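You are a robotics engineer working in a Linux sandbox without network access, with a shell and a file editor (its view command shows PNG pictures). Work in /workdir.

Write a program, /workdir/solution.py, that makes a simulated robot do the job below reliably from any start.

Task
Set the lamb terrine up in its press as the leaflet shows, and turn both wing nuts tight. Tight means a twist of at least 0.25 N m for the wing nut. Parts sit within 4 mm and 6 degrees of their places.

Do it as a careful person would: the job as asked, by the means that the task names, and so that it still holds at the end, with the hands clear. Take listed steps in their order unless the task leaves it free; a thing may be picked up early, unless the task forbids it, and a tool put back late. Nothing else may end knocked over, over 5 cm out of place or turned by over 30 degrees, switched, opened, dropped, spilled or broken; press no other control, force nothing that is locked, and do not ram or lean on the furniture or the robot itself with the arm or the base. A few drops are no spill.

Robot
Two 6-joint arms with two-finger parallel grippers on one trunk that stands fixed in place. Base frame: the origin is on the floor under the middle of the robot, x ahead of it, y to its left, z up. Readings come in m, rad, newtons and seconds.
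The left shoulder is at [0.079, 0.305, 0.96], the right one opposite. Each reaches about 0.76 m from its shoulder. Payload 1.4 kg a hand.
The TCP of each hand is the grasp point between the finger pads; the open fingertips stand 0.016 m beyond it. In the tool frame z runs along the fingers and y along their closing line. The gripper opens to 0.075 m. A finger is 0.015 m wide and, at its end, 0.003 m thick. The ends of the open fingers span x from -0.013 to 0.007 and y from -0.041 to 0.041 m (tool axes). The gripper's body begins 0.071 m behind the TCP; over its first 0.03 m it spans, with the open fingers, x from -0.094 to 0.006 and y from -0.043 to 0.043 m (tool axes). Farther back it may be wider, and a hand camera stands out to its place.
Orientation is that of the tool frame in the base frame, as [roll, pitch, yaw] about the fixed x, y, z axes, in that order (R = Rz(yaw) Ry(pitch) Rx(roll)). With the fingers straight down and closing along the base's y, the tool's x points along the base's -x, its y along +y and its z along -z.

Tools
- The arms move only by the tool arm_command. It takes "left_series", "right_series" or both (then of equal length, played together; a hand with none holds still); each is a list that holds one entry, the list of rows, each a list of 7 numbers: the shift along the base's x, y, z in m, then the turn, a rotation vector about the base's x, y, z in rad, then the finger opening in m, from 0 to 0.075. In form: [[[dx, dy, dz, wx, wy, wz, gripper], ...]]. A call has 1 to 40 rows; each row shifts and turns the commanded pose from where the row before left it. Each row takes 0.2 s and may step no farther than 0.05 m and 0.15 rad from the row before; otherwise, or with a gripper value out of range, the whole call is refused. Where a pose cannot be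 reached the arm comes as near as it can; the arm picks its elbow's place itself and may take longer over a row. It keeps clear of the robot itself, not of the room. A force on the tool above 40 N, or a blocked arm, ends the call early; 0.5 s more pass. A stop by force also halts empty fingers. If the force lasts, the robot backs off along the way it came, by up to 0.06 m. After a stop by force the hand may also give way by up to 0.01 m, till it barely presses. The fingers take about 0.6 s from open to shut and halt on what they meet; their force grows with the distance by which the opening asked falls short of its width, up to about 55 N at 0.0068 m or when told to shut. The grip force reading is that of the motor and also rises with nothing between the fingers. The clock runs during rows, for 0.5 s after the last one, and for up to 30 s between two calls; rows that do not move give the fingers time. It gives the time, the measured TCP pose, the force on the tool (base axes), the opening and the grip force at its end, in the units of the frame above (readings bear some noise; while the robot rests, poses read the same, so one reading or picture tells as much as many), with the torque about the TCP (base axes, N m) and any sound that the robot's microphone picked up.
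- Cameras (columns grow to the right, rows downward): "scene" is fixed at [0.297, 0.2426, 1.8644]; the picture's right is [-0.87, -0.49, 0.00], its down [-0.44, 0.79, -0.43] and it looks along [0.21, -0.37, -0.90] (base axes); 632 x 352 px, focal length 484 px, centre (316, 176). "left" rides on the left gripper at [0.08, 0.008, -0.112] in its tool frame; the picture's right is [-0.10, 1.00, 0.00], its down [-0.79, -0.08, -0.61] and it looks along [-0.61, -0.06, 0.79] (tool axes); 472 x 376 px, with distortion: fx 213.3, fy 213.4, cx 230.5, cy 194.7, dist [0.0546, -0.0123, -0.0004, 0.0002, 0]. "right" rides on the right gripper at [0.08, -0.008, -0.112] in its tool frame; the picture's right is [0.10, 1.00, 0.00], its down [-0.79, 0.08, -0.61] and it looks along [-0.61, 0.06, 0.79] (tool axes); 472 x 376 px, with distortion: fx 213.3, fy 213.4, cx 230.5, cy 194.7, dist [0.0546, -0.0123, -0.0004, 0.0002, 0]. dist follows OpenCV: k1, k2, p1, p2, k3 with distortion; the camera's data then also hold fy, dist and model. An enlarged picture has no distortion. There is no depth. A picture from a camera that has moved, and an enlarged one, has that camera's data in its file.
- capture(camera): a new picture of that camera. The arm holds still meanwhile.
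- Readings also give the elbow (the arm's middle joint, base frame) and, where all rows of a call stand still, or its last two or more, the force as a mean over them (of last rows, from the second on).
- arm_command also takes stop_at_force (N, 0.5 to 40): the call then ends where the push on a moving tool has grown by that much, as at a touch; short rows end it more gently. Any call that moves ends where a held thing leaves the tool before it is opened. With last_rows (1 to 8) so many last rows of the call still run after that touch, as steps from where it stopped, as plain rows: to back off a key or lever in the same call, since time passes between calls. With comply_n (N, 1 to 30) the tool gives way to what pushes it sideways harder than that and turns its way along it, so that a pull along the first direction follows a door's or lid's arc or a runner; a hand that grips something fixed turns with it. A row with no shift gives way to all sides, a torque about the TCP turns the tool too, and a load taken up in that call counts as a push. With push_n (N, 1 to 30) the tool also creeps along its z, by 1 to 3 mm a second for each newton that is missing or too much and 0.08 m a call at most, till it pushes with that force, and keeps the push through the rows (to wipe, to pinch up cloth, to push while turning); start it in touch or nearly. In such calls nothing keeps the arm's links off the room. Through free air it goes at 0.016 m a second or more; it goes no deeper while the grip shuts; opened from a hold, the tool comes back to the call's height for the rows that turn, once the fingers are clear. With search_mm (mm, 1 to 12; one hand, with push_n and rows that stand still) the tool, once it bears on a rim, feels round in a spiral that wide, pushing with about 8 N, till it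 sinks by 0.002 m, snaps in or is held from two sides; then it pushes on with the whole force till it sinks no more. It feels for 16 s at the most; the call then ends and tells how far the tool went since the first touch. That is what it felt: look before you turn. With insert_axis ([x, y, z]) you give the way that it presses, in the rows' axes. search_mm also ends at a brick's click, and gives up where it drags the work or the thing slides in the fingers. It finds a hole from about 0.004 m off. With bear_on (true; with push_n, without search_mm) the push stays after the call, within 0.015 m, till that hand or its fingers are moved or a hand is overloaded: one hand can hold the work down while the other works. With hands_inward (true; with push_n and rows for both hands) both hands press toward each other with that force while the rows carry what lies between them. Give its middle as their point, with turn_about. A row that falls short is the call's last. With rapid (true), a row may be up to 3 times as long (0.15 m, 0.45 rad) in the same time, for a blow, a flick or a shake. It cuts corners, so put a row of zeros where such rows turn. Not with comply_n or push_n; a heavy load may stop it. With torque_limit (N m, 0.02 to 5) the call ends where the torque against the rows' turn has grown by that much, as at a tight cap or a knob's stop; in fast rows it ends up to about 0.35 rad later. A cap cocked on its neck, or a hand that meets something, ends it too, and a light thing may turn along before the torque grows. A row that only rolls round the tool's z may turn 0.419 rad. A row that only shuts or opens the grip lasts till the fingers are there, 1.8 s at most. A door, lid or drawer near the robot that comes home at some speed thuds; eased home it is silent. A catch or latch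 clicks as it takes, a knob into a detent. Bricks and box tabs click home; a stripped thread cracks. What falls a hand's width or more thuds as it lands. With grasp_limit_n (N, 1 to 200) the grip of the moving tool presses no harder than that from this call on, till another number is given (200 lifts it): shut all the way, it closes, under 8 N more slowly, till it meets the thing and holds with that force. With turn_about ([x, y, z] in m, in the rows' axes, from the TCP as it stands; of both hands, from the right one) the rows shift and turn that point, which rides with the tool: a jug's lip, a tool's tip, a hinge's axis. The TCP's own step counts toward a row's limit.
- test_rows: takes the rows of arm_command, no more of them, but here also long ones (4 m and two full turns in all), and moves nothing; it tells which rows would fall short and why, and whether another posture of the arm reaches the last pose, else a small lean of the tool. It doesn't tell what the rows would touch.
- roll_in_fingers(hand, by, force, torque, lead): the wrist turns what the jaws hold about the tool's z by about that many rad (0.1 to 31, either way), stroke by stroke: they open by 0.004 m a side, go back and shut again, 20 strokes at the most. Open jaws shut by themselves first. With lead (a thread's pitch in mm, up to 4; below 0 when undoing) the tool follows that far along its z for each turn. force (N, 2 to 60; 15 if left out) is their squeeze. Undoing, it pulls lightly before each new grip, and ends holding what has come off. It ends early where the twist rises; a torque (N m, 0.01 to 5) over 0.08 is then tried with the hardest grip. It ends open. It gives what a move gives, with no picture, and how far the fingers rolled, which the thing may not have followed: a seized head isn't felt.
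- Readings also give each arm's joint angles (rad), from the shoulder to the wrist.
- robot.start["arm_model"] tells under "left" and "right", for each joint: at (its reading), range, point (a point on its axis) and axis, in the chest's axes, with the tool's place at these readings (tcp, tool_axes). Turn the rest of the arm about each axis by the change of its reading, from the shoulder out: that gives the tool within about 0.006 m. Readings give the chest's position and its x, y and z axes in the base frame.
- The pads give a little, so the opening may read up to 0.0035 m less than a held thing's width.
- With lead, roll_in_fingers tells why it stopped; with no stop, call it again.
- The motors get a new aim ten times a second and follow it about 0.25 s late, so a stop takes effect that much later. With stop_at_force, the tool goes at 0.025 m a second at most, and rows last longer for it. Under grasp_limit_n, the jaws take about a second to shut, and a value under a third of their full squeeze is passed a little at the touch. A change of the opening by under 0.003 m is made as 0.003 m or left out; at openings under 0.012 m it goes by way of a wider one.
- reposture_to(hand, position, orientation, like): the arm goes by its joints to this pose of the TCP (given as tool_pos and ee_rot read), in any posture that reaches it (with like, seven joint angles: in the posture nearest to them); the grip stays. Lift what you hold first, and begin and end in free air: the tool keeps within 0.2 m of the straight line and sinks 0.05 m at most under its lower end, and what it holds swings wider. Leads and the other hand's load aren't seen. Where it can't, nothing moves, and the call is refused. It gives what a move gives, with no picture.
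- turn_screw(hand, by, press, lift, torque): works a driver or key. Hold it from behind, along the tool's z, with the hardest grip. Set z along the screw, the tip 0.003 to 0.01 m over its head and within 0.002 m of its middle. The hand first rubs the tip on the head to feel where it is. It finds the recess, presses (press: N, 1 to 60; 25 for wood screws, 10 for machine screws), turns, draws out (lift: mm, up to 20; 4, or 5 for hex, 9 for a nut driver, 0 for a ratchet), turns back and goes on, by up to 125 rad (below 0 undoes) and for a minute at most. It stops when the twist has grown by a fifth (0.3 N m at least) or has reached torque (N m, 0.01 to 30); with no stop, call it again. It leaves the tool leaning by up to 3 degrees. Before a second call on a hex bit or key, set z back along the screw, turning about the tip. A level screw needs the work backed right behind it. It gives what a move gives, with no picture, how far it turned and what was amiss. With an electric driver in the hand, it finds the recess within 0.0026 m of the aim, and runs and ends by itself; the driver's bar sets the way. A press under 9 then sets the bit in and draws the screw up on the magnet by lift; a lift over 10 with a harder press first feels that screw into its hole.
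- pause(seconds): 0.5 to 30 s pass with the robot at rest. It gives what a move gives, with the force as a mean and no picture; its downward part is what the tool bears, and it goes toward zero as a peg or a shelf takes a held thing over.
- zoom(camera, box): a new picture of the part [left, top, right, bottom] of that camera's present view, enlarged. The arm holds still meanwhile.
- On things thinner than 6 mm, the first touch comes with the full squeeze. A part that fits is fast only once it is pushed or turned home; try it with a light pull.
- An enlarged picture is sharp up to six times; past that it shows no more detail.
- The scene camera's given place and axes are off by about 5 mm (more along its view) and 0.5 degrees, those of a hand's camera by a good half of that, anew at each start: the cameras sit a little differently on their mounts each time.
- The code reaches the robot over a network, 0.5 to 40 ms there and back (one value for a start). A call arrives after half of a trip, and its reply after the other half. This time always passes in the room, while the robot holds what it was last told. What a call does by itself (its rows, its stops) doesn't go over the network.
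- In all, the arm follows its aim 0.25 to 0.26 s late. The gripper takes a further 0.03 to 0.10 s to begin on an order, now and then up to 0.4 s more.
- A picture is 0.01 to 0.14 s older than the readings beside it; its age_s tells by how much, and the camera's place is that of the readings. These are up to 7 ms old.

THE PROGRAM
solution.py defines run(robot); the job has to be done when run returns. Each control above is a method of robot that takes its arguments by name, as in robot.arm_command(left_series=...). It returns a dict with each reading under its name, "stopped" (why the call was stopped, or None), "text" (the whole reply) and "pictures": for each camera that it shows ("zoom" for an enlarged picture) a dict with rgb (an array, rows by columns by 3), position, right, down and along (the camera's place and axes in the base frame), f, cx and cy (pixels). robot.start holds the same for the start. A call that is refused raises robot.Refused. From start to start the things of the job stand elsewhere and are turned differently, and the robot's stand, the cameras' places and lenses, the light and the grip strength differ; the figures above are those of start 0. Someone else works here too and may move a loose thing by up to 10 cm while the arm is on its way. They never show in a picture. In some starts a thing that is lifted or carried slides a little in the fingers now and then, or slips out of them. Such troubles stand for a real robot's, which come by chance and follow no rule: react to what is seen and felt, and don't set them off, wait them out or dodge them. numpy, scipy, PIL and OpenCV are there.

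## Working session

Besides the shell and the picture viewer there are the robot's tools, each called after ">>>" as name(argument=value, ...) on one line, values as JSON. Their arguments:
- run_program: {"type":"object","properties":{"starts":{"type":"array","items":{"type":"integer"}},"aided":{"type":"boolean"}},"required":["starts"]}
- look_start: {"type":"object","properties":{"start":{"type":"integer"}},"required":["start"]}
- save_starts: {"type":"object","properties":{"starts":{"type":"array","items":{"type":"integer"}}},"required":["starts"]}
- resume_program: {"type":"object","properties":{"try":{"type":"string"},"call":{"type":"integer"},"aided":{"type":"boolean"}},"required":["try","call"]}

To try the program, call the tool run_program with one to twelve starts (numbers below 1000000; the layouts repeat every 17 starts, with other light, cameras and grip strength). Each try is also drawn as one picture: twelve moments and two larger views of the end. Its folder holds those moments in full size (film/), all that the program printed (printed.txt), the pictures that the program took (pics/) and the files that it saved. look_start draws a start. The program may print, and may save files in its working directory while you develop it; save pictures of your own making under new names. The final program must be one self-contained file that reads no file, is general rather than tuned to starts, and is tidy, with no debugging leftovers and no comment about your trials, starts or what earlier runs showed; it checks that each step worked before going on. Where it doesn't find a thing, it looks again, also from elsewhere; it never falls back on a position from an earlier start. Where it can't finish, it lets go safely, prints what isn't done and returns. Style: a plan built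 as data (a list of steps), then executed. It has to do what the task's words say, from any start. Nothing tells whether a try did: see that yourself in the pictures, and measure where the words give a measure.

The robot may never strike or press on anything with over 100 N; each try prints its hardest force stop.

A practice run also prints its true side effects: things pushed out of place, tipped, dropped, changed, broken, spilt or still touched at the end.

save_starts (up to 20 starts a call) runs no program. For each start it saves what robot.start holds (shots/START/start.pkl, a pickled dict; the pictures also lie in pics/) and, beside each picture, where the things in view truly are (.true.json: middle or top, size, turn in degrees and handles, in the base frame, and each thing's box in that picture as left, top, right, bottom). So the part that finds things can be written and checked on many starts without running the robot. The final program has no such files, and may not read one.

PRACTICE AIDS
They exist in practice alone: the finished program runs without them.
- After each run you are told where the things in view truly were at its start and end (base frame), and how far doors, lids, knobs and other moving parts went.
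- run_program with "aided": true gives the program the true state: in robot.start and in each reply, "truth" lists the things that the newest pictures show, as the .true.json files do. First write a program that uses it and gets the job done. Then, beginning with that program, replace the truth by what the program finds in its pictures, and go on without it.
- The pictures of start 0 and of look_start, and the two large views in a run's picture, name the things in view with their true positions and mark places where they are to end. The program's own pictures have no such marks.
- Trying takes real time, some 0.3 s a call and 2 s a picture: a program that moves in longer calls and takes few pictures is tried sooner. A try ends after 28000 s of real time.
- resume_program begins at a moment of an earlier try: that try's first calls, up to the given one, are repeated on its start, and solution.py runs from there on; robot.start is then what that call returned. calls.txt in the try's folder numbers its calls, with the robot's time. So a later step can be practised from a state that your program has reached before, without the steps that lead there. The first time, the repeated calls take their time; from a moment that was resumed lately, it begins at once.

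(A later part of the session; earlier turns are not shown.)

```bash
cd /workdir/dev; cat d_view.py e_arm.py
```

```text
# ---------------------------------------------------------------- pictures

def camera_pose(picture):
    axes = np.array([picture["right"], picture["down"], picture["along"]]).T
    return pose(picture["position"], Rotation.from_matrix(axes).as_matrix())


def pinhole(picture):
    """The image without distortion, its focal length and its centre."""
    rgb, f = np.ascontiguousarray(picture["rgb"], np.uint8), picture["f"]
    centre = np.array([picture["cx"], picture["cy"]]) - 0.5
    if picture.get("dist") is not None:
        lens = np.array([[f, 0, centre[0]], [0, picture.get("fy", f), centre[1]], [0, 0, 1]])
        f *= 1.07
        ideal = np.array([[f, 0, centre[0]], [0, f, centre[1]], [0, 0, 1]])
        rgb = cv2.undistort(rgb, lens, np.array(picture["dist"], float), None, ideal)
    return rgb, f, centre


def mosaic(wide, tiles, scale):
    """One large image from enlarged parts of a wide picture, each brought to that picture's exposure."""
    rgb, f, centre = pinhole(wide)
    rgb, f, centre = cv2.resize(rgb, None, fx=scale, fy=scale), f * scale, (centre + 0.5) * scale - 0.5
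    for tile, tile_f, tile_centre in map(pinhole, tiles):
        ratio = f / tile_f
        warp = np.c_[np.eye(2) * ratio, centre - ratio * tile_centre]
        shown = cv2.warpAffine(np.ones(tile.shape[:2], np.uint8), warp, rgb.shape[1::-1], flags=cv2.INTER_NEAREST) > 0
        tile = cv2.warpAffine(tile, warp, rgb.shape[1::-1], borderMode=cv2.BORDER_REPLICATE)[shown]
        rgb[shown] = np.clip(tile * (rgb[shown].mean(0) / tile.mean(0)), 0, 255)
    return rgb, f, centre


class View:
    """A pinhole image, with the maps of its edges and colours."""
    DIRECTIONS = 8

    def __init__(self, rgb, f, centre, cast=0.0):
        self.rgb, self.f, self.centre, self.cast = rgb, f, centre, cast
        self.height, self.width = rgb.shape[:2]
        log = np.log(cv2.GaussianBlur(rgb.astype(np.float32), (0, 0), 0.8) + 14)
        red, green, blue = cv2.split(log)
        self.tone = cv2.merge([log.mean(2), 2.4 * (red - green), 2.0 * (blue - green)])
        self.hue = cv2.merge([red - green, blue - green]) - np.float32(cast)
        self.responses = {}

    def part(self, points, scale=1.0):
        """The part of the image round these points of the camera's frame."""
        pixels = self.project(points[points[:, 2] > 0.02])
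        left, top = np.clip(pixels.min(0) - 8, 0, [self.width - 16, self.height - 16]).astype(int)
        right, bottom = np.clip(pixels.max(0) + 8, [left + 16, top + 16], [self.width, self.height]).astype(int)
        rgb = cv2.resize(self.rgb[top:bottom, left:right], None, fx=scale, fy=scale, interpolation=cv2.INTER_AREA)
        return View(rgb, self.f * scale, (self.centre - [left, top] + 0.5) * scale - 0.5, self.cast)

    def white(self):
        """The hue of the bright, nearly grey parts of the image."""
        bright = self.tone[..., 0] > np.median(self.tone[..., 0])
        hues, white = self.hue[bright & (self.rgb.max(2) < 250)], np.zeros(2)
        for reach in (0.25, 0.15, 0.1):
            near = np.linalg.norm(hues - white, axis=1) < reach
            white = np.median(hues[near], 0) if near.sum() > 200 else white
        return white + self.cast

    def likeness(self, pixels, colour):
        """How much the pixels are of a colour (0 to 1)."""
        middle, width = np.float32(colour)
        offset = (self.at(self.hue, pixels) - middle) / width
        return np.exp(-0.5 * np.sum(offset ** 2, -1) ** 2) * self.inside(pixels, 0)

    def at(self, image, pixels, *layer):
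        column = np.clip(pixels[..., 0] + 0.5, 0, self.width - 1).astype(int)
        row = np.clip(pixels[..., 1] + 0.5, 0, self.height - 1).astype(int)
        return image[(*layer, row, column)]

    def project(self, points):
        return points[..., :2] / np.maximum(points[..., 2:], 1e-3) * self.f + self.centre

    def inside(self, pixels, border=3):
        return ((pixels >= border) & (pixels <= [self.width - 1 - border, self.height - 1 - border])).all(-1)

    def response(self, level):
        """For each direction, how much there is an edge across it within about 2**level pixels."""
        if level not in self.responses:
            smooth = cv2.GaussianBlur(self.tone, (0, 0), 0.8 + 0.25 * level)
            dx, dy = (cv2.Sobel(smooth, cv2.CV_32F, *order, scale=1 / 8) for order in ((1, 0), (0, 1)))
            xx, xy, yy = ((a * b).sum(2) for a, b in ((dx, dx), (dx, dy), (dy, dy)))
            total = xx + yy + 1e-9
            strength = total / (total + 0.02 ** 2) * (0.6 + 0.4 * total / (total + 0.08 ** 2))
            maps = []
            reach = 2 ** level
            disc = cv2.getStructuringElement(cv2.MORPH_RECT, (reach | 1, reach | 1))
            for angle in np.arange(self.DIRECTIONS) * np.pi / self.DIRECTIONS:
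                c, s = np.float32(np.cos(angle)), np.float32(np.sin(angle))
                share = (c * c * xx + 2 * c * s * xy + s * s * yy) / total
                maps.append(cv2.GaussianBlur(cv2.dilate(strength * share ** 4, disc), (0, 0), 0.5 * reach))
            self.responses[level] = np.array(maps)
        return self.responses[level]

    def edge_support(self, pixels, normals, level):
        direction = np.round(np.arctan2(normals[..., 1], normals[..., 0]) / np.pi * self.DIRECTIONS).astype(int)
        return self.at(self.response(level), pixels, direction % self.DIRECTIONS)

    def nearest_edges(self, pixels, normals, spread):
        """The offset along each normal to the likeliest edge, and how clear that edge is (0 to 1)."""
        reach = int(2.5 * spread + 3)
        steps = np.arange(-reach, reach + 1)
        along = normals[:, ::-1] * [1, -1]
        profile = 0
        for side in (-1.5, 0, 1.5):
            at = ((pixels + side * along)[:, None] + normals[:, None] * steps[:, None]).astype(np.float32)
            profile = profile + cv2.remap(self.tone, at, None, cv2.INTER_LINEAR, borderMode=cv2.BORDER_REPLICATE) / 3
        # The slope is taken on linear brightness so that blur does not draw an edge toward its dark side.
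        light = np.exp(profile[..., :1])
        slope = np.linalg.norm((profile[:, 2:] - profile[:, :-2]) * (light / light.mean(1, keepdims=True))[:, 1:-1], axis=2) / 2
        before, middle, after = slope[:, :-2], slope[:, 1:-1], slope[:, 2:]
        offset = steps[2:-2] + np.clip(0.5 * (before - after) / np.minimum(before - 2 * middle + after, -1e-9), -0.5, 0.5)
        merit = np.where((middle >= before) & (middle > after), middle, 0) * np.exp(-0.5 * (offset / spread) ** 2)
        best = np.arange(len(pixels)), merit.argmax(1)
        peak = np.where(merit[best] > 0, middle[best], 0)
        return offset[best], peak ** 2 / (peak ** 2 + 0.018 ** 2)


class Contour:
    """The visible edge samples of one shape in one view."""

    def __init__(self, view, shape, place, covers, most=350):
        eye = inverse(place)[:3, 3]
        index, local, outline = shape.edges(eye)
        points = apply(place, local)
        keep = np.flatnonzero(view.inside(view.project(points)) & (points[:, 2] > 0.02))
        sunk = 0.4 * MM + 0.4 * shape.radius[index] * (shape.kind[index] != LIMB)
        keep = keep[~shape.covers(local[keep], eye, -sunk[keep])]
        for other, other_place, grow in covers:
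            if len(keep):
                back = inverse(other_place)
                keep = keep[~other.covers(apply(back, points[keep]), back[:3, 3], grow)]
        if len(keep) > most:
            keep = keep[np.linspace(0, len(keep) - 1, most).astype(int)]
        self.view, self.index, self.local = view, index[keep], local[keep]
        self.tangent = shape.tangent[self.index]
        self.weight = shape.weight[self.index] * np.where(outline[keep], 1.0, 0.6)
        self.move(place)

    def move(self, place):
        self.points = apply(place, self.local)
        self.pixels = self.view.project(self.points)
        heading = self.view.project(self.points + self.tangent @ place[:3, :3].T * 1e-4) - self.pixels
        self.normals = unit(heading[:, ::-1] * [1, -1])
        self.scale = self.view.f / np.maximum(self.points[:, 2], 0.02)

    def gradient(self, direction):
        """How each pixel moves along the given image direction for a twist about the camera."""
        direction = np.broadcast_to(direction, self.pixels.shape)
        flat = self.points[:, :2] / self.points[:, 2:]
        pull = np.c_[direction, -np.sum(direction * flat, 1)] * self.scale[:, None]
        return np.c_[pull, np.cross(self.points, pull)]

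    def support(self):
        """The share of the samples that lie on an edge of the picture."""
        if len(self.index) < 6:
            return 0.0
        tolerance = 0.8 + 0.4 * MM * np.median(self.scale)
        offset, clear = self.view.nearest_edges(self.pixels, self.normals, tolerance)
        return np.average(clear * np.exp(-0.5 * (offset / tolerance) ** 2), weights=self.weight)


def coarse_fit(view, contours, twists, random):
    """Searches the whole prior, in whitened coordinates, for the step that lays the contours on edges."""
    motion = np.concatenate([np.stack([c.gradient(d) @ t for d in np.eye(2)], 1) for c, t in zip(contours, twists)])
    pixels, normals = (np.concatenate([getattr(c, key) for c in contours]) for key in ("pixels", "normals"))
    weight = np.concatenate([c.weight * np.sqrt(60 / max(len(c.weight), 15)) for c in contours])
    keep = random.permutation(len(pixels))[:260]
    motion, pixels, normals, weight = motion[keep], pixels[keep], normals[keep], weight[keep]
    _, gains, modes = np.linalg.svd(motion.reshape(-1, motion.shape[2]) / np.sqrt(len(keep)), full_matrices=False)
    modes = modes[:12][gains[:12] > 0.7]
    if not len(modes):
        return np.zeros(motion.shape[2])
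    gains, motion = gains[:len(modes)], (motion @ modes.T).astype(np.float32)

    def merit(steps, level):
        moved = pixels + np.moveaxis(motion @ steps.T.astype(np.float32), 2, 0)
        return 70 * view.edge_support(moved, normals, level) @ weight / weight.sum() - 0.5 * np.sum(steps ** 2, 1)

    top = int(np.clip(np.log2(gains[0] / 1.5), 0, 4))
    steps = random.normal(0, 1.15, (2500, len(modes)))
    steps[0] = 0
    steps = steps[np.argsort(-merit(steps, top))[:60]]
    for level in np.repeat(np.arange(top, -1, -1), 2):
        spread = np.minimum(0.7, 0.55 * 2 ** level / gains)
        trials = steps[:, None] + random.normal(0, 1, (len(steps), 900 // len(steps), len(modes))) * spread
        trials[:, 0] = steps
        merits = merit(trials.reshape(-1, len(modes)), level).reshape(len(steps), -1)
        steps = trials[np.arange(len(steps)), merits.argmax(1)][np.argsort(-merits.max(1))[:max(6, len(steps) * 3 // 5)]]
    return steps[0] @ modes


def edge_equations(contour, twist, spread):
    """The weighted normal equations that draw a contour onto its nearest edges."""
    noise = np.hypot(0.5, 0.25 * MM * contour.scale)
    width = max(spread, 1.2 * np.median(noise))
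    offset, clear = contour.view.nearest_edges(contour.pixels, contour.normals, width)
    weight = contour.weight * clear / (1 + (offset / (0.7 * width)) ** 2) ** 2 / noise ** 2
    weight /= max(1.0, len(offset) / 40)
    rows = contour.gradient(contour.normals)
    return twist.T @ (rows.T * weight @ rows) @ twist, twist.T @ (rows.T @ (weight * offset))

def fit_edges(view, shapes, places, twists, covers, random):
    """Finds the step, in whitened coordinates, that lays the shapes on the view's edges.

    places(step) gives their poses in the camera's frame and twists their derivatives. Returns the step, its
    information matrix and the contours."""
    def trace(step):
        placed = list(zip(shapes, places(step)))
        return [Contour(view, shape, place, covers + [(*other, -0.3 * MM) for other in placed[:k] + placed[k + 1:]])
                for k, (shape, place) in enumerate(placed)]

    size = twists[0].shape[1]
    step, information = np.zeros(size), np.eye(size)
    contours = trace(step)
    shown = [k for k, contour in enumerate(contours) if len(contour.index) >= 8]
    if not shown:
        return step, information, contours
    step = coarse_fit(view, [contours[k] for k in shown], [twists[k] for k in shown], random)
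    for count, spread in enumerate((4, 3, 2, 2, 1.5, 1, 1)):
        if count in (0, 3):
            contours = trace(step)
        information, pull = np.eye(size), -step
        for contour, place, twist in zip(contours, places(step), twists):
            contour.move(place)
            if len(contour.index) >= 8:
                matrix, vector = edge_equations(contour, twist, spread)
                information, pull = information + matrix, pull + vector
        step = step + np.linalg.solve(information, pull)
    for contour, place in zip(contours, places(step)):
        contour.move(place)
    return step, information, contours


# ---------------------------------------------------------------- arms

def spins(axis, angles):
    """Rotation matrices about one coordinate axis, for an array of angles."""
    i, j = (axis + 1) % 3, (axis + 2) % 3
    out = np.zeros(np.shape(angles) + (3, 3))
    out[..., axis, axis] = 1
    out[..., i, i] = out[..., j, j] = np.cos(angles)
    out[..., j, i] = np.sin(angles)
    out[..., i, j] = -out[..., j, i]
    return out


class Chain:
    """One arm's kinematics. Angles count from the posture with the arm ahead and the fingers straight down."""
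    JOINTS = [0, 1, 3, 4, 5, 6]
    AXES = [2, 1, 1, 1, 0, 2]
    REFERENCE = np.array([0, 0, 1, 1, 1, 0]) * np.pi / 2

    def __init__(self, model, chest):
        at, limits, points, axes = (np.array(model[key])[self.JOINTS] for key in ("at", "range", "point", "axis"))
        moved, places, signs = pose(chest), [], []
        for point, axis, angle, k in zip(points, unit(axes), self.REFERENCE - at, self.AXES):
            places.append(apply(moved, point))
            signs.append(np.sign(moved[k, :3] @ axis))
            moved = moved @ pose(point, turn(axis * angle)) @ pose(-point)
        wrist = np.array([places[5][0], places[0][1], places[4][2]])
        self.limits = np.sort((limits - self.REFERENCE[:, None]) * np.array(signs)[:, None], 1)
        self.foot = places[0]
        self.links = np.diff([*places[:4], wrist, wrist, apply(moved, model["tcp"])], axis=0) * [1, 0, 1]
        self.down = np.diag([-1.0, 1.0, -1.0])

    def frames(self, angles):
        """For postures, the tool's pose and each joint's place and axis."""
        angles = np.asarray(angles, float)
        rotation, place, places, axes = np.eye(3), self.foot + np.zeros(angles.shape[:-1] + (3,)), [], []
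        for k, axis in enumerate(self.AXES):
            rotation = rotation @ spins(axis, angles[..., k])
            places.append(place)
            axes.append(rotation[..., axis])
            place = place + rotation @ self.links[k]
        return pose(place, rotation @ self.down), np.stack(places, -2), np.stack(axes, -2)

    def tool(self, angles):
        return self.frames(angles)[0]

    def solve(self, tools):
        """The postures for tool poses, and how far each stays from the arm's limits (rad; below zero if beyond)."""
        rotation = tools[..., :3, :3] @ self.down
        wrist = tools[..., :3, 3] - rotation @ self.links[5] - self.foot
        heading = np.arctan2(wrist[..., 1], wrist[..., 0])
        local = spins(2, -heading) @ rotation
        pitch = np.arctan2(local[..., 0, 2], local[..., 2, 2])
        side = np.arcsin(np.clip(-local[..., 1, 2], -1, 1))
        roll = np.arctan2(local[..., 1, 0], local[..., 1, 1])
        span = (spins(2, -heading) @ wrist[..., None])[..., 0] - spins(1, pitch) @ self.links[3] - self.links[0]
        upper, fore = np.linalg.norm(self.links[1:3], axis=1)
        length = np.maximum(np.linalg.norm(span, axis=-1), 1e-6)
        bend = np.arccos(np.clip((length ** 2 - upper ** 2 - fore ** 2) / (2 * upper * fore), -1, 1))
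        slope = np.arctan2(span[..., 0], span[..., 2]) - np.arctan2(fore * np.sin(bend), upper + fore * np.cos(bend))
        rest = np.arctan2(self.links[1:3, 0], self.links[1:3, 2])
        shoulder, elbow = slope - rest[0], bend - rest[1] + rest[0]
        angles = np.stack([heading, shoulder, elbow, wrap(pitch - shoulder - elbow), side, roll], -1)
        margin = np.minimum(angles - self.limits[:, 0], self.limits[:, 1] - angles).min(-1)
        return angles, np.minimum(margin, 5 * (upper + fore - length))


def rows_between(poses, opening):
    steps = np.array([difference(b, a) for a, b in zip(poses, poses[1:])])
    return np.c_[steps, np.broadcast_to(opening, len(steps))]


def line(a, b, step, step_turn=0.1):
    """Poses from a, which is left out, straight to b."""
    change = difference(b, a)
    count = int(max(np.linalg.norm(change[:3]) / step, np.linalg.norm(change[3:]) / step_turn)) + 1
    return [nudged(a, change * (k + 1) / count) for k in range(count)]
```

```bash
cd /workdir/dev; cat f_belief.py g_find.py lib.py t1.py e6.py
```

```text
# ---------------------------------------------------------------- what the robot believes

class Belief:
    """One Gaussian estimate over the cameras' mounts, the arms' errors and the poses of all things.

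    A member has a slot in the state. Its place(step) is its pose after a step of the state, its twists() the
    derivative of that pose, and its correct(step) takes the step for good."""

    def __init__(self):
        self.covariance = np.zeros((0, 0))
        self.members = []
        self.random = np.random.default_rng(0)

    def add(self, member, spread):
        member.belief, member.slot = self, slice(len(self.covariance), len(self.covariance) + len(spread))
        self.covariance = block_diag(self.covariance, np.diag(np.square(spread)))
        self.members.append(member)

    def rows(self, member, block):
        out = np.zeros((len(block), len(self.covariance)))
        out[:, member.slot] = block
        return out

    def correct(self, step):
        for member in self.members:
            member.correct(step)

    def loosen(self, columns):
        """Adds noise; each column is one independent cause of it."""
        self.covariance += columns @ columns.T

    def redefine(self, member, rows):
        """The member's error becomes these rows times the state's error."""
        change = np.eye(len(self.covariance))
        change[member.slot] = rows
        self.covariance = change @ self.covariance @ change.T

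    def tie(self, rows, misses, spread):
        """Takes in that the rows times the state's error are these misses."""
        gain = self.covariance @ rows.T @ np.linalg.inv(rows @ self.covariance @ rows.T + np.diag(np.square(spread)))
        self.covariance -= gain @ rows @ self.covariance
        self.correct(gain @ misses)

    def observe(self, view, eye, things, covers, wanted=()):
        """Fits the things to a view, leaving out those that it doesn't bear out. Returns each one's support."""
        size = len(self.covariance)
        root = np.linalg.cholesky((self.covariance + self.covariance.T) / 2 + 1e-14 * np.eye(size))
        back = inverse(eye.place())
        things, supports = list(things), {}
        while things:
            # Each thing may also seem a little off in this view alone, as no model of a shape is exact.
            slack = [spread_of(0.15, 0.012 / thing.shape.size) for thing in things]
            twists = []
            for k, thing in enumerate(things):
                own = np.zeros((6, 6 * len(things)))
                own[:, 6 * k:6 * k + 6] = twist_about(thing.centre()) * slack[k]
                twists.append(twist_about(back[:3, 3], back[:3, :3]) @ np.c_[(thing.twists() - eye.twists()) @ root, own])

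            def places(whitened):
                step, own_steps = root @ whitened[:size], whitened[size:].reshape(-1, 6) * slack
                camera = inverse(eye.place(step))
                return [camera @ nudged(t.place(step), own, t.centre(step)) for t, own in zip(things, own_steps)]

            whitened, information, contours = fit_edges(view, [t.shape for t in things], places, twists, covers, self.random)
            seen = {thing: thing.support(contour, place) for thing, contour, place in zip(things, contours, places(whitened))
                    if len(contour.index) >= 8}
            supports.update(seen)
            doubtful = [thing for thing in seen if seen[thing] < SUPPORTED]
            if not doubtful:
                self.covariance = root @ np.linalg.inv(information)[:size, :size] @ root.T
                self.correct(root @ whitened[:size])
                break
            doubtful = [thing for thing in doubtful if thing not in wanted] or doubtful
            things = [thing for thing in seen if thing not in doubtful]
        return supports


SUPPORTED = 0.3


class Thing:
    """A thing of the job. Its pose is kept in the base frame, or in the tool frame of the hand that holds it."""

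    def __init__(self, name, kind, belief):
        self.name, self.kind, self.shape = name, kind, kind.shape
        self.pose = self.hand = self.grasp = None
        belief.add(self, np.zeros(6))

    def own_pose(self, step):
        return self.pose if step is None else nudged(self.pose, step[self.slot], apply(self.pose, self.shape.middle))

    def place(self, step=None):
        return self.hand.place(step) @ self.own_pose(step) if self.hand else self.own_pose(step)

    def centre(self, step=None):
        return apply(self.place(step), self.shape.middle)

    def own_twists(self):
        return twist_about(self.centre(), self.hand.place()[:3, :3] if self.hand else np.eye(3))

    def twists(self):
        return self.belief.rows(self, self.own_twists()) + (self.hand.twists() if self.hand else 0)

    def correct(self, step):
        if self.pose is not None:
            self.pose = self.own_pose(step)

    def loosen(self, spread):
        self.belief.loosen(self.belief.rows(self, np.diag(spread)).T)

    def set(self, place, spread, eye=None):
        """Forgets where the thing was: it is at this place, as seen by this eye."""
        self.hand, self.pose = None, place
        self.belief.redefine(self, np.linalg.solve(self.own_twists(), eye.twists()) if eye else 0)
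        self.loosen(spread)

    def hand_over(self, hand):
        """From now on the thing moves with this hand, or with none."""
        place, twists = self.place(), self.twists()
        self.hand, self.pose = hand, inverse(hand.place()) @ place if hand else place
        self.belief.redefine(self, np.linalg.solve(self.own_twists(), twists - (hand.twists() if hand else 0)))

    def support(self, contour, place):
        return self.kind.support(contour, place)


class Fingers:
    """A hand's own fingers, as something for its camera to see."""

    def __init__(self, hand):
        self.shape, self.place, self.twists = gripper_shape(round(hand.gap / MM, 1), False), hand.place, hand.twists

    def centre(self, step=None):
        return self.place(step)[:3, 3]

    def support(self, contour, place):
        return contour.support()


class Camera:
    """A camera that is fixed in the room or rides on a hand, some way off its reported pose."""

    def __init__(self, name, picture, belief, hand=None):
        self.name, self.hand = name, hand
        self.lens = picture
        self.pose = inverse(hand.read) @ camera_pose(picture) if hand else camera_pose(picture)
        self.cast = View(*pinhole(picture)).white()
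        belief.add(self, spread_of(2.5, 0.35) if hand else spread_of(7, 0.5))

    def place(self, step=None):
        own = self.pose if step is None else nudged(self.pose, step[self.slot])
        return self.hand.place(step) @ own if self.hand else own

    def twists(self):
        axes = self.hand.place()[:3, :3] if self.hand else np.eye(3)
        return self.belief.rows(self, twist_about(self.place()[:3, 3], axes)) + (self.hand.twists() if self.hand else 0)

    def correct(self, step):
        self.pose = nudged(self.pose, step[self.slot])

    def pixels(self, points):
        """Where the points lie in this camera's plain picture."""
        points = apply(inverse(self.place()), points)
        flat = np.clip(points[:, :2] / np.maximum(points[:, 2:], 0.02), -1.5, 1.5)
        first, second = (0, 0) if self.lens.get("dist") is None else self.lens["dist"][:2]
        square = np.sum(flat ** 2, 1, keepdims=True)
        return flat * (1 + first * square + second * square ** 2) * self.lens["f"] + [self.lens["cx"], self.lens["cy"]]

    def box(self, points):
        """The box to enlarge so as to show these points."""
        size = np.array(self.lens["rgb"].shape[1::-1])
        pixels = np.clip(self.pixels(points), 0, size)
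        half = size / 2 * np.clip(np.max(np.ptp(pixels, axis=0) / size), 1 / 6, 1)
        middle = np.clip((pixels.min(0) + pixels.max(0)) / 2, half, size - half)
        return [int(round(edge)) for edge in np.r_[middle - half, middle + half]]


# ---------------------------------------------------------------- finding things

def ground(solids, points):
    """The height of the table, or of what lies on it, at these points."""
    return np.max([np.full(len(points), TABLE)] + [shape.top(place, points) for shape, place in solids], axis=0)


def lowered(shape, place, solids):
    """The place moved up or down until the shape rests on the solids."""
    points = apply(place, shape.skin)
    return shifted(place, UP * np.max(ground(solids, points) - points[:, 2]))


def postures(kind, yaws):
    """The ways in which a thing may lie, each with its middle over the origin and its foot at height zero."""
    for rest in kind.rests:
        upright = rest[2, 2] > 0.99
        period = 2 * np.pi / len(kind.symmetries[kind.symmetries[:, 2, 2] > 0]) if upright else 2 * np.pi
        step = min(0.26, 0.02 / kind.shape.size)
        for yaw in np.arange(0, period, step) if yaws is None else yaws:
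            posture = turned(UP * yaw) @ rest
            middle, foot = apply(posture, kind.shape.middle), apply(posture, kind.shape.hull)[:, 2].min()
            yield shifted(posture, [-middle[0], -middle[1], -foot])


def guesses(kind, view, camera, area, solids, yaws, count):
    """The likeliest places of a thing in a view, from its colour and a coarse match of its edges."""
    step = 0.003 if kind.small else 0.007
    (left, near), (right, far) = area
    spots = np.stack(np.meshgrid(np.arange(left, right, step), np.arange(near, far, step), 0.0), -1).reshape(-1, 3)
    spots[:, 2] = ground(solids, spots)
    back = inverse(camera)
    middle = apply(back, spots.mean(0))
    scale = min(1.0, 3.0 / step * np.linalg.norm(middle) / view.f)
    view = view.part(apply(back, np.r_[spots[::37], spots[::37] + UP * 0.07]), scale)
    seen = apply(back, spots).astype(np.float32)
    paint = kind.paint[:: max(1, len(kind.paint) // 6) | 1]
    found = []
    for posture in postures(kind, yaws):
        def pixels(points, index):
            return view.project(seen[index, None] + (apply(posture, points) @ back[:3, :3].T).astype(np.float32))

        index = np.flatnonzero(view.likeness(pixels(paint, slice(None)), kind.colour).mean(1) > 0.3)
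        if not len(index):
            continue
        eye = apply(inverse(shifted(posture, np.median(spots[index], 0))), camera[:3, 3])
        samples, points, outline = kind.shape.edges(eye)
        keep = np.flatnonzero(~kind.shape.covers(points, eye, -0.0015))
        keep = keep[np.linspace(0, len(keep) - 1, 70).astype(int)]
        at = pixels(points[keep], index)
        normals = (pixels(points[keep] + kind.shape.tangent[samples[keep]] * MM, index) - at)[..., ::-1] * [1, -1]
        weight = kind.shape.weight[samples[keep]] * np.where(outline[keep], 1.0, 0.6)
        score = view.edge_support(at, normals, 1) @ weight / weight.sum()
        score *= 0.3 + view.likeness(pixels(kind.paint, index), kind.colour).mean(1)
        for _ in range(count):
            best = score.argmax()
            found.append((score[best], shifted(posture, spots[index[best]])))
            score[np.linalg.norm(spots[index] - spots[index[best]], axis=1) < 0.25 * kind.shape.size] = 0
    found.sort(key=lambda guess: -guess[0])
    kept = []
    for score, place in found:
        if len(kept) < count and score > 0.55 * found[0][0] and all(apart(kind, place, other) > 1.6 * step for other in kept):
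            kept.append(place)
    return kept


def apart(kind, a, b):
    """How far a thing's corners lie apart at two places, given its symmetry."""
    return np.linalg.norm(apply(a @ kind.symmetries, kind.shape.hull) - apply(b, kind.shape.hull), axis=2).mean(1).min()


def refine(kind, view, camera, place, spread, solids, random):
    """The place drawn onto the view's edges, and its support there."""
    back, centre = inverse(camera), apply(place, kind.shape.middle)
    view = view.part(apply(back, centre + (apply(place, kind.shape.hull) - centre) * (1.2 + 0.03 / kind.shape.size)))
    twists = twist_about(apply(back, centre), back[:3, :3]) * spread
    covers = [(shape, back @ other, -0.001) for shape, other in solids if shape.high[2] > 0.027]
    step, _, (contour,) = fit_edges(view, [kind.shape], lambda z: [back @ nudged(place, z * spread, centre)], [twists],
                                    covers, random)
    place = nudged(place, step * spread, centre)
    return place, kind.support(contour, back @ place) - 0.004 * step @ step


def find(kind, view, camera, area, solids, taken, random, yaws=None):
    """The best place of a thing of this kind in the area, away from the places that are taken, and its support."""
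    best = None, 0.0
    spread = spread_of((3, 3, 1.5), 12) if kind.small else spread_of((5, 5, 2), (2.5, 2.5, 3))
    for place in guesses(kind, view, camera, area, solids, yaws, (10 if kind.small else 5) * (1 + len(taken))):
        centre = apply(place, kind.shape.middle)
        if all(np.linalg.norm((centre - apply(other, kind.shape.middle))[:2]) > min(0.2, 0.33 * kind.shape.size)
               for other in taken):
            best = max(best, refine(kind, view, camera, place, spread, solids, random), key=lambda fit: fit[1])
    return best


import glob,pickle,time,sys,os
for f in sorted(glob.glob('/workdir/dev/[a-j]_*.py')):exec(compile(open(f).read(),f,'exec'))
np.set_printoptions(precision=3,suppress=True,linewidth=190)
TN={'press base':'base','drip pan':'pan','terrine mould':'mould','pressing plate':'plate','press beam':'beam','mould board':'mould board','press parts board':'parts board','press spring':'spring','thick washer':'washer','wing nut':'nut'}
def draw(v,cs,k=1,im=None,col=(0,0,255)):
    if im is None:im=cv2.resize(v.rgb[...,::-1],None,fx=k,fy=k,interpolation=cv2.INTER_CUBIC)
    for c in cs:
        for u in (c.pixels+.5)*k-.5:cv2.circle(im,(int(u[0]*16),int(u[1]*16)),12,col,-1,cv2.LINE_AA,4)
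    return im
def sheet(ims,cols,w,h,out='/tmp/v.png'):
    M=np.zeros((-(-len(ims)//cols)*h,cols*w,3),np.uint8)
    for k,i in enumerate(ims):
        s=min(w/i.shape[1],h/i.shape[0]);i=cv2.resize(i,(int(i.shape[1]*s),int(i.shape[0]*s)),interpolation=cv2.INTER_AREA);M[k//cols*h:k//cols*h+i.shape[0],k%cols*w:k%cols*w+i.shape[1]]=i
    cv2.imwrite(out,M)
exec(open('/workdir/dev/lib.py').read())
K=make_kinds();rng=np.random.default_rng(0);ims=[]
for f in sorted(glob.glob('/workdir/runs/0*/survey.pkl'))[int(sys.argv[1]):int(sys.argv[2])]:
    D=pickle.load(open(f,'rb'));t0=time.time();cast=View(*pinhole(D['wide'])).white();v=View(*mosaic(D['wide'],[p for b,p in D['tiles']],4),cast);C=camera_pose(D['wide'])
    solids=[];got={};line_=''
    for n in('mould board','parts board','base','mould','pan','plate','beam','spring','spring','nut','nut','washer','washer'):
        taken=got.get(n,[]) if n!='parts board' else got['mould board']
        p,s=find(K[n],v,C,((.2,-.47),(.8,.42)),[x for x in solids[:2]],taken,rng,np.arange(-4,5)*.05 if 'board' in n else None)
        if p is None:line_+=f' {n} NONE';continue
        got.setdefault(n,[]).append(p);solids.append((K[n].shape,p));c=apply(p,K[n].shape.middle)
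        tr=[t for t in D['start']['truth']+D['truth'] if TN.get(t['name'])==n]
        if tr:
            t=min(tr,key=lambda t:np.linalg.norm(t['centre']-c));line_+=' %s %.2f %.0fmm'%(n[:3],s,np.linalg.norm(t['centre']-c)*1e3)+('(%d/%d)'%(tilt_of(p)/DEG,t['tilt']) if K[n].small and n!='washer' else '')
        else:line_+=' %s %.2f'%(n[:3],s)
    print(f[-13:-11],'%.0fs'%(time.time()-t0),line_)
    for sh,p in solids[7:11]:
        c=apply(p,sh.middle);w=v.part(apply(inverse(C),c+np.array([[.03,0,0],[-.03,0,0],[0,.03,0],[0,-.03,0]])));ims.append(draw(w,[Contour(w,sh,inverse(C)@p,[])],2.5))
sheet(ims,12,155,155)
import pickle
exec_ok=True
class A0:
    def __init__(s,r,h):
        s.r,s.h=r,h;s.K=Chain(r.start['arm_model'][h],np.array(r.start['chest position']));s.read(r.start);s.aim=s.tool.copy();s.g=.075
    def read(s,d):
        h=s.h;s.d=d;s.tool=pose(d[h+'_tool_pos'],Rotation.from_euler('xyz',d[h+'_ee_rot']).as_matrix())
    def send(s,poses,**kw):
        rows=rows_between([s.aim]+list(poses),s.g)
        for k in range(0,len(rows),40):s.read(s.r.arm_command(**{s.h+'_series':[rows[k:k+40].tolist()]},**kw))
        s.aim=poses[-1]
    def joint(s,T):
        a,b=s.K.solve(s.aim)[0],s.K.solve(T)[0];n=int(abs(a-b).max()/.06)+2;s.send(list(s.K.tool(np.linspace(a,b,n)[1:])))
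def run(robot):
    H={h:A0(robot,h) for h in('left','right')};sg={'left':1,'right':-1};out=dict(start=dict(robot.start),tiles=[],hand=[],truth={})
    park={h:pose([.09,sg[h]*.52,1.0],turn(UP*sg[h]*1.43)@H[h].K.down) for h in H}
    for h in H:H[h].joint(park[h])
    d=robot.capture(camera='scene');p=out['wide']=d['pictures']['scene'];out['truth']=d['truth']
    C=np.array([p['right'],p['down'],p['along']]).T
    g=np.array([[x,y,z] for x in np.arange(.22,.84,.03) for y in np.arange(-.45,.43,.03) for z in(.73,.8)]);x=(g-p['position'])@C;uv=x[:,:2]/x[:,2:]*p['f']+[p['cx'],p['cy']]
    hh,ww=p['rgb'].shape[:2];k=4;tw,th=ww//k,hh//k
    for i,j in sorted({(int(u//tw),int(v//th)) for u,v in uv if 0<=u<ww and 0<=v<hh}):
        out['tiles'].append(([i*tw,j*th,i*tw+tw,j*th+th],robot.zoom(camera='scene',box=[i*tw,j*th,i*tw+tw,j*th+th])['pictures']['zoom']))
    for h in H:
        A=H[h];A.joint(pose([.27,sg[h]*.17,1.0],turn(UP*-sg[h]*.3)@A.K.down))
        out['hand'].append((h,A.d,robot.capture(camera=h)['pictures'][h],robot.zoom(camera=h,box=[140,110,330,262])['pictures']['zoom']));A.joint(park[h])
    pickle.dump(out,open('survey.pkl','wb'))
```

```bash
cd /workdir/dev; cat cal4.py; echo ------; cat e3.py | head -80; ls ../runs ../start0/pics; python - <<'E'
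import pickle,json
d=pickle.load(open('/workdir/runs/008_start17/survey.pkl','rb'))
print(d['start'].keys())
for t in d['start']['truth']:print(t)
print(d['start']['arm_model']['left'])
E
```

```text
exec(open('/workdir/dev/a_geom.py').read());from kin import Kin
import pickle
np.set_printoptions(precision=2,suppress=True,linewidth=190)
V=pickle.load(open('/tmp/cal_out.pkl','rb'))
def lever(K,q):
    p,R,Ps,As=K.fk(q,True)
    hand=p+R@[-0.03,0,-0.12]
    masses=[(0.9,(Ps[1]+Ps[2])/2,1),(0.9,(Ps[2]+Ps[3])/2,2),(0.4,Ps[3],2),(0.4,Ps[5],4),(0.9,hand,5)]
    tau=np.array([sum(m*np.cross(c-Ps[i],[0,0,-9.81])@As[i] for m,c,k in masses if k>=i) for i in range(6)])
    return tau,np.vstack([np.cross(As,p-Ps).T,As.T])
for feats in('oh','ohg','ohgb','ohgs','ohgsb','ohgl','ohgsl'):
  print('==',feats)
  for si,st in enumerate((10,7)):
    am=pickle.load(open(f'/tmp/cal{st}.pkl','rb'))[2];log=pickle.load(open(f'/workdir/runs/006_start{st}/log.pkl','rb'))['log']
    for h in('right','left'):
        K=Kin(am[h],np.array([0,0,.96]));W=[v for v in V if v[0]==si and v[1]['h']==h]
        mv=[l for l in log if l['k']=='move' and l['h']==h];dirs={};state=np.zeros(6);qp=mv[0]['q0']
        for l in mv: state=np.clip(state+(l['q']-qp)/0.01,-1,1);qp=l['q'];dirs[tuple(l['q'].round(6))]=state.copy()
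        A=[];B=[];C_=[];M=[]
        for s,l,rep,C,iv in W:
            tool=pose(l['p'],l['R']);tau,J=lever(K,l['q']);toc=np.eye(6);toc[:3,3:]=-skew(rep[:3,3]-l['p'])
            cols=[toc@J*.03,np.kron(np.eye(2),rep[:3,:3])*np.r_[[.003]*3,[.006]*3]]
            if'g'in feats:cols.append(toc@J*tau*.02)
            if's'in feats:cols.append(toc@J*np.tanh(tau/.1)*.01)
            if'b'in feats:cols.append(toc@J*dirs[tuple(l['q'].round(6))]*.01)
            if'l'in feats:cols.append(toc@J*(l['q']-[0,.3,1.5,1,1.57,0])*.01)
            A.append(np.hstack(cols));B.append(difference(C,rep));C_.append(iv+np.diag([.0003**2]*3+[.002**2]*3));M.append(np.linalg.inv(toc))
        H=np.eye(A[0].shape[1]);g=0
        for a,b,c in zip(A,B,C_):w=np.linalg.inv(c);H=H+a.T@w@a;g=g+a.T@w@b
        x=np.linalg.solve(H,g);r=np.array([m@(b-a@x) for a,b,m in zip(A,B,M)])*np.r_[[1000]*3,[1/DEG]*3]
        print(st,h[0],'rms',1.48*np.median(abs(r),0),'x',x if feats in('ohgsb',) else '')
------
def truth(d,name):
    return [t for t in d['truth'] if t['name']==name]
def cam(p): return np.array(p['position']),np.array([p['right'],p['down'],p['along']]).T
def run(robot):
    R=Arm(robot,'right');L=Arm(robot,'left')
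    L.go([0.2,0.45,1.0],tool(0.3,0))
    c,C=cam(robot.start['pictures']['right']);ce=R.R.T@(c-R.p);Ce=R.R.T@C
    S=robot.start
    def shot(X,T,dist,size,v=-0.25,u=0):
        ray=T@Ce@np.array([u,v,1]);ray/=np.linalg.norm(ray)
        p=np.array(X)-dist*ray-T@ce
        q,e=R.K.ik(p,T,R.q)
        if e>1e-3 or p[2]<0.80: print('skip',X,p,e);return
        R.go([*R.cp[:2],max(R.cp[2],p[2],0.95 if X[0]>0.5 else 0.86)]);R.go([*p[:2],R.cp[2]],T);R.go(p)
        c,C=cam(robot.capture(camera='right')['pictures']['right']);x=C.T@(X-c);uv=x[:2]/x[2]*213.3+[230.5,194.7];h=max(40,size/dist*213.3/2+12)
        robot.zoom(camera='right',box=[int(uv[0]-h),int(uv[1]-h*.8),int(uv[0]+h),int(uv[1]+h*.8)])
    for t in truth(S,'wing nut'):
        for T in(tool(0,-0.25),tool(0.9,0.2),tool(-0.7,0.45)):shot(t['centre'],T,0.2,0.05)
    for n in('press spring','thick washer'):
        for T in(tool(0,0),tool(0.9,0.4)):shot(truth(S,n)[0]['centre'],T,0.19,0.04)
    for n,d in(('pressing plate',0.25),('terrine mould',0.27),('drip pan',0.3)):
        for T in(tool(0.5,0.3),tool(1.2,0.6)):shot(truth(S,n)[0]['centre'],T,d,0.19)
    shot([0.568,-0.278,0.89],tool(0,0.9),0.2,0.05)
    shot([0.568,-0.278,0.755],tool(0,0.6),0.33,0.08)
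    shot([0.448,-0.28,0.755],tool(0,0.0),0.2,0.08)
    R.go([*R.cp[:2],1.0]);R.go([0.33,-0.1,0.95],tool(0,0,1.57));
    L.go([0.3,0.2,0.95],tool(-1.3,0.9));robot.capture(camera='left')
    R.go(None,tool(0,0,0));robot.capture(camera='left');robot.zoom(camera='left',box=[130,60,330,220])
    R.go(g=0.0,hold=3);robot.capture(camera='left');robot.zoom(camera='right',box=[180,130,280,210])
../runs:
001_start0
003_start5
004_start12
005_start5
006_start10
006_start7
007_start1
007_start7
008_start17
008_start18
008_start19
008_start20
008_start21
008_start22
008_start23
008_start24
008_start25
008_start26
008_start27
008_start28

../start0/pics:
000_left.json
000_left.png
000_right.json
000_right.png
000_scene.json
000_scene.png
dict_keys(['stopped', 'text', 't', 'left_tool_pos', 'left_ee_rot', 'left_wrist_force', 'left_moment', 'left_finger_gap', 'left_grip_force', 'left_joint angles', 'left_elbow', 'right_tool_pos', 'right_ee_rot', 'right_wrist_force', 'right_moment', 'right_finger_gap', 'right_grip_force', 'right_joint angles', 'right_elbow', 'chest position', 'chest axes', 'truth', 'pictures', 'arm_model'])
{'name': 'press base', 'centre': [0.739, -0.085, 0.816], 'size': [0.26, 0.125, 0.172], 'yaw': -97.0, 'tilt': 0, 'foot_top_z': [0.73, 0.902]}
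{'name': 'drip pan', 'centre': [0.57, 0.065, 0.748], 'size': [0.175, 0.089, 0.016], 'yaw': -90.0, 'tilt': 0, 'foot_top_z': [0.74, 0.756]}
{'name': 'terrine mould', 'centre': [0.474, 0.037, 0.77], 'size': [0.15, 0.058, 0.06], 'yaw': 93.0, 'tilt': 0, 'foot_top_z': [0.74, 0.8]}
{'name': 'pressing plate', 'centre': [0.515, -0.077, 0.758], 'size': [0.142, 0.05, 0.036], 'yaw': 0.0, 'tilt': 0, 'foot_top_z': [0.74, 0.776]}
{'name': 'press beam', 'centre': [0.583, -0.275, 0.748], 'size': [0.25, 0.03, 0.016], 'yaw': -90.0, 'tilt': 0, 'foot_top_z': [0.74, 0.756]}
{'name': 'press spring', 'centre': [0.625, -0.139, 0.745], 'size': [0.019, 0.018, 0.03], 'yaw': -56.0, 'tilt': 0, 'foot_top_z': [0.73, 0.76]}
{'name': 'thick washer', 'centre': [0.515, -0.31, 0.749], 'size': [0.025, 0.024, 0.003], 'yaw': 90.0, 'tilt': 0, 'foot_top_z': [0.748, 0.751]}
{'name': 'press spring', 'centre': [0.5, -0.214, 0.755], 'size': [0.019, 0.018, 0.03], 'yaw': -15.0, 'tilt': 0, 'foot_top_z': [0.74, 0.77]}
{'name': 'thick washer', 'centre': [0.515, -0.37, 0.749], 'size': [0.025, 0.024, 0.003], 'yaw': 90.0, 'tilt': 0, 'foot_top_z': [0.748, 0.751]}
{'name': 'wing nut', 'centre': [0.413, -0.129, 0.742], 'size': [0.043, 0.016, 0.02], 'yaw': -114.0, 'tilt': 90, 'foot_top_z': [0.734, 0.75]}
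{'name': 'wing nut', 'centre': [0.442, -0.398, 0.748], 'size': [0.043, 0.016, 0.02], 'yaw': 125.0, 'tilt': 90, 'foot_top_z': [0.74, 0.756]}
{'name': 'spout cap', 'centre': [0.442, 0.31, 0.748], 'size': [0.029, 0.029, 0.017], 'yaw': 90.0, 'tilt': 0, 'foot_top_z': [0.74, 0.757]}
{'name': 'goat cheese round', 'centre': [0.417, 0.523, 0.748], 'size': [0.04, 0.04, 0.016], 'yaw': 90.0, 'tilt': 0, 'foot_top_z': [0.74, 0.756]}
{'name': 'press parts board', 'centre': [0.515, -0.275, 0.743], 'size': [0.27, 0.2, 0.026], 'yaw': -90.0, 'tilt': 0, 'foot_top_z': [0.73, 0.756]}
{'name': 'mixing wheel', 'centre': [0.442, 0.225, 0.754], 'size': [0.046, 0.044, 0.028], 'yaw': 90.0, 'tilt': 0, 'foot_top_z': [0.74, 0.768]}
{'name': 'shaker lid', 'centre': [0.527, 0.318, 0.766], 'size': [0.06, 0.06, 0.053], 'yaw': 90.0, 'tilt': 0, 'foot_top_z': [0.74, 0.793]}
{'at': [-0.27297, 0.11676, 0.0, 1.80554, 1.21876, 1.5804, -0.26861], 'range': [[-2.58309, 3.01942], [-1.53589, 2.05949], [0.0, 0.0], [0.03491, 3.05433], [-1.53589, 1.53589], [0.03491, 3.10669], [-2.05949, 2.05949]], 'point': [[0.06, 0.3, -0.0409], [0.0793, 0.3054, 0.0], [0.0793, 0.3054, 0.0], [0.1089, 0.3137, 0.2622], [0.3503, 0.3813, 0.2342], [0.3883, 0.3919, 0.1602], [0.3502, 0.3816, 0.1249]], 'axis': [[0.0, 0.0, -1.0], [-0.2697, 0.963, 0.0], [0.0, 0.0, 0.0], [-0.2697, 0.963, 0.0], [-0.2697, 0.963, 0.0], [0.963, 0.2697, 0.0006], [0.002, -0.0094, 1.0]], 'slides': [False, False, False, False, False, False, False], 'tcp': [0.306, 0.3827, -0.006], 'tool_axes': [[-1.0, -0.0044, 0.0019], [-0.0044, 0.9999, 0.0094], [-0.002, 0.0094, -1.0]]}
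```

View /workdir/start0/pics/000_scene.png

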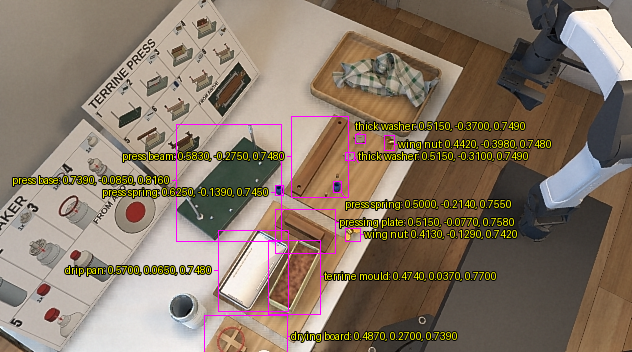

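```bash
cd /workdir; cat runs/004_start12/printed.txt | cut -c1-260 | head -70; sed -n 1,40p dev/e2.py | cut -c1-220; ls shots/0 shots/0/pics; grep -h -i -m3 "short" runs/*/calls.txt runs/*/printed.txt | cut -c1-400 | head
```

```text
r t=2.4 rt=1.5 cmd [ 0.5334 -0.0761  0.9578] err [-0.5871 -1.6063  4.6788] [ 0.17 -0.37  0.16] F [0.4 1.5 2.8] M [-0.04  0.11 -0.03] gap 0.075 0.1 None []
r t=3.9 rt=1.1 cmd [ 0.5495 -0.0711  0.827 ] err [0.7312 0.3333 3.9849] [ 0.16 -0.37 -0.19] F [-0.3  0.4  1.8] M [-0.1   0.1  -0.02] gap 0.075 0.0 None []
r t=5.2 rt=0.9 cmd [ 0.5921 -0.058   0.7984] err [-1.6855  1.288   2.3209] [ 0.22 -0.35 -0.2 ] F [-5.8 -3.5  1.7] M [ 0.06 -0.04 -0.02] gap 0.075 0.1 None []
r t=6.9 rt=1.7 cmd [ 0.5921 -0.058   0.7984] err [-0.9855  1.088   2.5209] [ 0.1  -0.15  0.04] F [-0.1 -0.4  1.2] M [ 0.01  0.1  -0.01] gap 0.0074 51.3 None []
l t=9.8 rt=3.4 cmd [0.5164 0.1716 0.9578] err [0.7699 1.2269 2.5788] [ 0.12  0.21 -0.07] F [-4.   3.1  0.1] M [ 0.07  0.13 -0.07] gap 0.075 0.1 None []
l t=11.4 rt=1.7 cmd [0.533  0.1685 0.827 ] err [ 1.828  -0.5757  2.7849] [-0.03 -0.11 -0.05] F [-0.9 -0.7  2. ] M [0.04 0.17 0.  ] gap 0.075 0.1 None []
l t=12.7 rt=1.5 cmd [0.5768 0.1603 0.7984] err [-1.7081 -0.2674  0.6209] [0.03 0.11 0.05] F [-4.3  0.8  2.2] M [0.05 0.08 0.04] gap 0.075 0.0 None []
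l t=14.6 rt=2.5 cmd [0.5768 0.1603 0.7984] err [-1.1081  0.9326  0.3209] [-0.76  0.24  0.97] F [-2.8  1.3  1.1] M [-0.33 -0.12  0.01] gap 0.0074 51.1 None []
right [-0.8855  1.188  -6.4791] [ 2.2  1.4 -3.8] [ 0.12 -0.17 -0.05] 0.0074 None
left [-1.5081  0.8326 -9.1791] [ 1.7  0.6 -3.8] [-0.25 -0.39  0.11] 0.0074 None
[{'name': 'press base', 'centre': [0.582, 0.051, 0.816], 'size': [0.26, 0.125, 0.172], 'yaw': 94.0, 'tilt': 0, 'foot_top_z': [0.73, 0.902]}]
right [ -4.2855   1.188  -16.0791] [ 2.3  1.5 -5.2] [ 0.11 -0.19  0.01] 0.0074 None
left [ -5.6081   0.6326 -18.2791] [ 2.9 -1.4 -6.8] [-0.2  -0.33  0.09] 0.0074 None
[{'name': 'press base', 'centre': [0.578, 0.051, 0.816], 'size': [0.26, 0.125, 0.172], 'yaw': 94.0, 'tilt': 0, 'foot_top_z': [0.73, 0.902]}]
right [-13.3855   0.388  -33.7791] [ 1.5  1.5 -8.6] [ 0.48 -0.8   0.03] 0.0074 None
left [-17.4081   1.0326 -34.8791] [ 4.6 -1.7 -7.6] [-0.36 -0.04  0.05] 0.0074 None
[{'name': 'press base', 'centre': [0.568, 0.05, 0.818], 'size': [0.26, 0.125, 0.172], 'yaw': 94.0, 'tilt': 2, 'foot_top_z': [0.73, 0.905]}]
right [-13.3855   0.288  -28.9791] [ 3.   2.5 -7.5] [ 0.33 -0.51 -0.02] 0.0074 None
left [-17.4081   0.8326 -30.0791] [ 0.6 -0.8 -6.3] [-0.33 -0.08  0.05] 0.0074 None
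[{'name': 'press base', 'centre': [0.568, 0.05, 0.818], 'size': [0.26, 0.125, 0.172], 'yaw': 94.0, 'tilt': 2, 'foot_top_z': [0.73, 0.905]}]
right [-19.0855  22.188  -28.7791] [ 3.8  5.5 -7. ] [ 0.05 -0.75  0.01] 0.0074 None
left [-19.0081  24.2326 -31.9791] [-1.4  3.6 -0.6] [-0.75  0.36 -0.02] 0.0078 None
[{'name': 'press base', 'centre': [0.563, -0.004, 0.816], 'size': [0.26, 0.125, 0.172], 'yaw': 94.0, 'tilt': 0, 'foot_top_z': [0.73, 0.902]}]
right [-16.5855  19.588    3.0209] [-10.1   0.5   8.5] [-0.27  0.08 -0.05] 0.0074 None
left [-3.7081 20.7326  0.0209] [-9.3  7.9  6.9] [-0.66  0.11  0.  ] 0.0076 None
[{'name': 'press base', 'centre': [0.571, -0.007, 0.816], 'size': [0.26, 0.125, 0.172], 'yaw': 91.0, 'tilt': 0, 'foot_top_z': [0.73, 0.902]}]
r t=28.3 rt=2.0 cmd [ 0.5921 -0.138   0.7984] err [-3.8855  3.288   5.5209] [0.85 0.14 1.01] F [-7.4 -2.7  3.2] M [ 0.29 -0.45  0.14] gap 0.0604 0.1 None []
r t=29.4 rt=1.3 cmd [ 0.5358 -0.1553  0.8362] err [-0.6993  2.1497 -4.2003] [0.23 0.37 0.3 ] F [ 4.3  1.4 -2.4] M [0.03 0.03 0.04] gap 0.0604 0.1 None []
l t=31.1 rt=1.2 cmd [0.5768 0.0803 0.7984] err [1.9919 1.8326 2.6209] [ 0.01 -0.23  0.56] F [-0.3 -0.3  0.1] M [0.02 0.04 0.02] gap 0.0602 0.0 None []
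l t=32.3 rt=0.8 cmd [0.5189 0.0911 0.8362] err [ 3.4886 -0.0085 -1.0003] [-0.02 -0.35 -0.24] F [ 3.5 -1.9 -2.1] M [-0.02 -0.02 -0.07] gap 0.0602 0.0 None []
def truth(d,name):
    return [t for t in d['truth'] if t['name']==name]
def run(robot):
    R=Arm(robot,'right');L=Arm(robot,'left')
    b=truth(robot.start,'press base')[0];a=np.radians(b['yaw']);u=np.array([np.cos(a),np.sin(a),0]);u*=np.sign(u[1])
    c=np.array(b['centre']);c[2]=0.80
    P={'right':c-0.11*u,'left':c+0.11*u}
    for A in (R,L):
        p=P[A.h];sy=0.3 if A.h=='left' else -0.3
        yaw=np.arctan2(p[1]-sy,p[0]-0.06)*0.7;T=tool(yaw,1.0);A.T=T
        A.go(p-0.07*T[:,2]+[0,0,0.12],T)
        robot.capture(camera=A.h)
        A.go(p-0.05*T[:,2])
        robot.capture(camera=A.h)
        A.go(p+0.003*T[:,2],v=0.015)
        robot.capture(camera=A.h)
        A.go(g=0.0,hold=3)
        robot.capture(camera=A.h)
    def both(dp,n,hold=3):
        rows=[[*[x/n for x in dp],0,0,0,0]]*n+[[0]*7]*hold
        d=robot.arm_command(left_series=[rows],right_series=[rows])
        for A in(R,L):
            A.read(d);A.cp=A.cp+dp;print(A.h,(A.p-A.cp)*1000,A.f,A.m,A.gap,d['stopped'])
        print(truth(robot.capture(camera='scene'),'press base'))
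    both([0,0,0.01],3);both([0,0,0.01],3);both([0,0,0.02],3);both([0,0,-0.005],3)
    both([0,-0.08,0],8)
    both([0,0,-0.035],6)
    for A in (R,L):
        A.go(g=0.06,hold=3)
        A.go(A.cp-0.07*A.T[:,2])
    robot.capture(camera='scene')
shots/0:
pics
start.pkl

shots/0/pics:
000_left.json
000_left.png
000_left.true.json
000_right.json
000_right.png
000_right.true.json
000_scene.json
000_scene.png
000_scene.true.json
right hand would fall short: row 1 (row 1: joint 4 at its end (1 is at the shoulder); short by 0.36 m and 0.0 rad; no clear posture reaches the last pose from here)
SHORT [0.0026 0.8179 0.9053 1.2187 1.4854 1.4213] [0.0012 0.7927 0.9514 1.2024 1.4879 1.4192] None ['t: 130.8', "left joints allow a turn about the tool's z of: [0.873, -0.524]"]
SHORT [ 0.596   0.8643  1.0452  1.1316  1.4601 -1.1257] [ 0.5886  0.8978  0.9746  1.1701  1.4591 -1.1294] None ['t: 136.6', "left joints allow a turn about the tool's z of: [0.873, -3.316]"]
SHORT [0.2585 0.6746 1.1246 1.1065 1.7605 1.5399] [0.2612 0.6525 1.1657 1.083  1.7593 1.533 ] None ['t: 221.6', "left joints allow a turn about the tool's z of: [3.665, -0.349]"]
```

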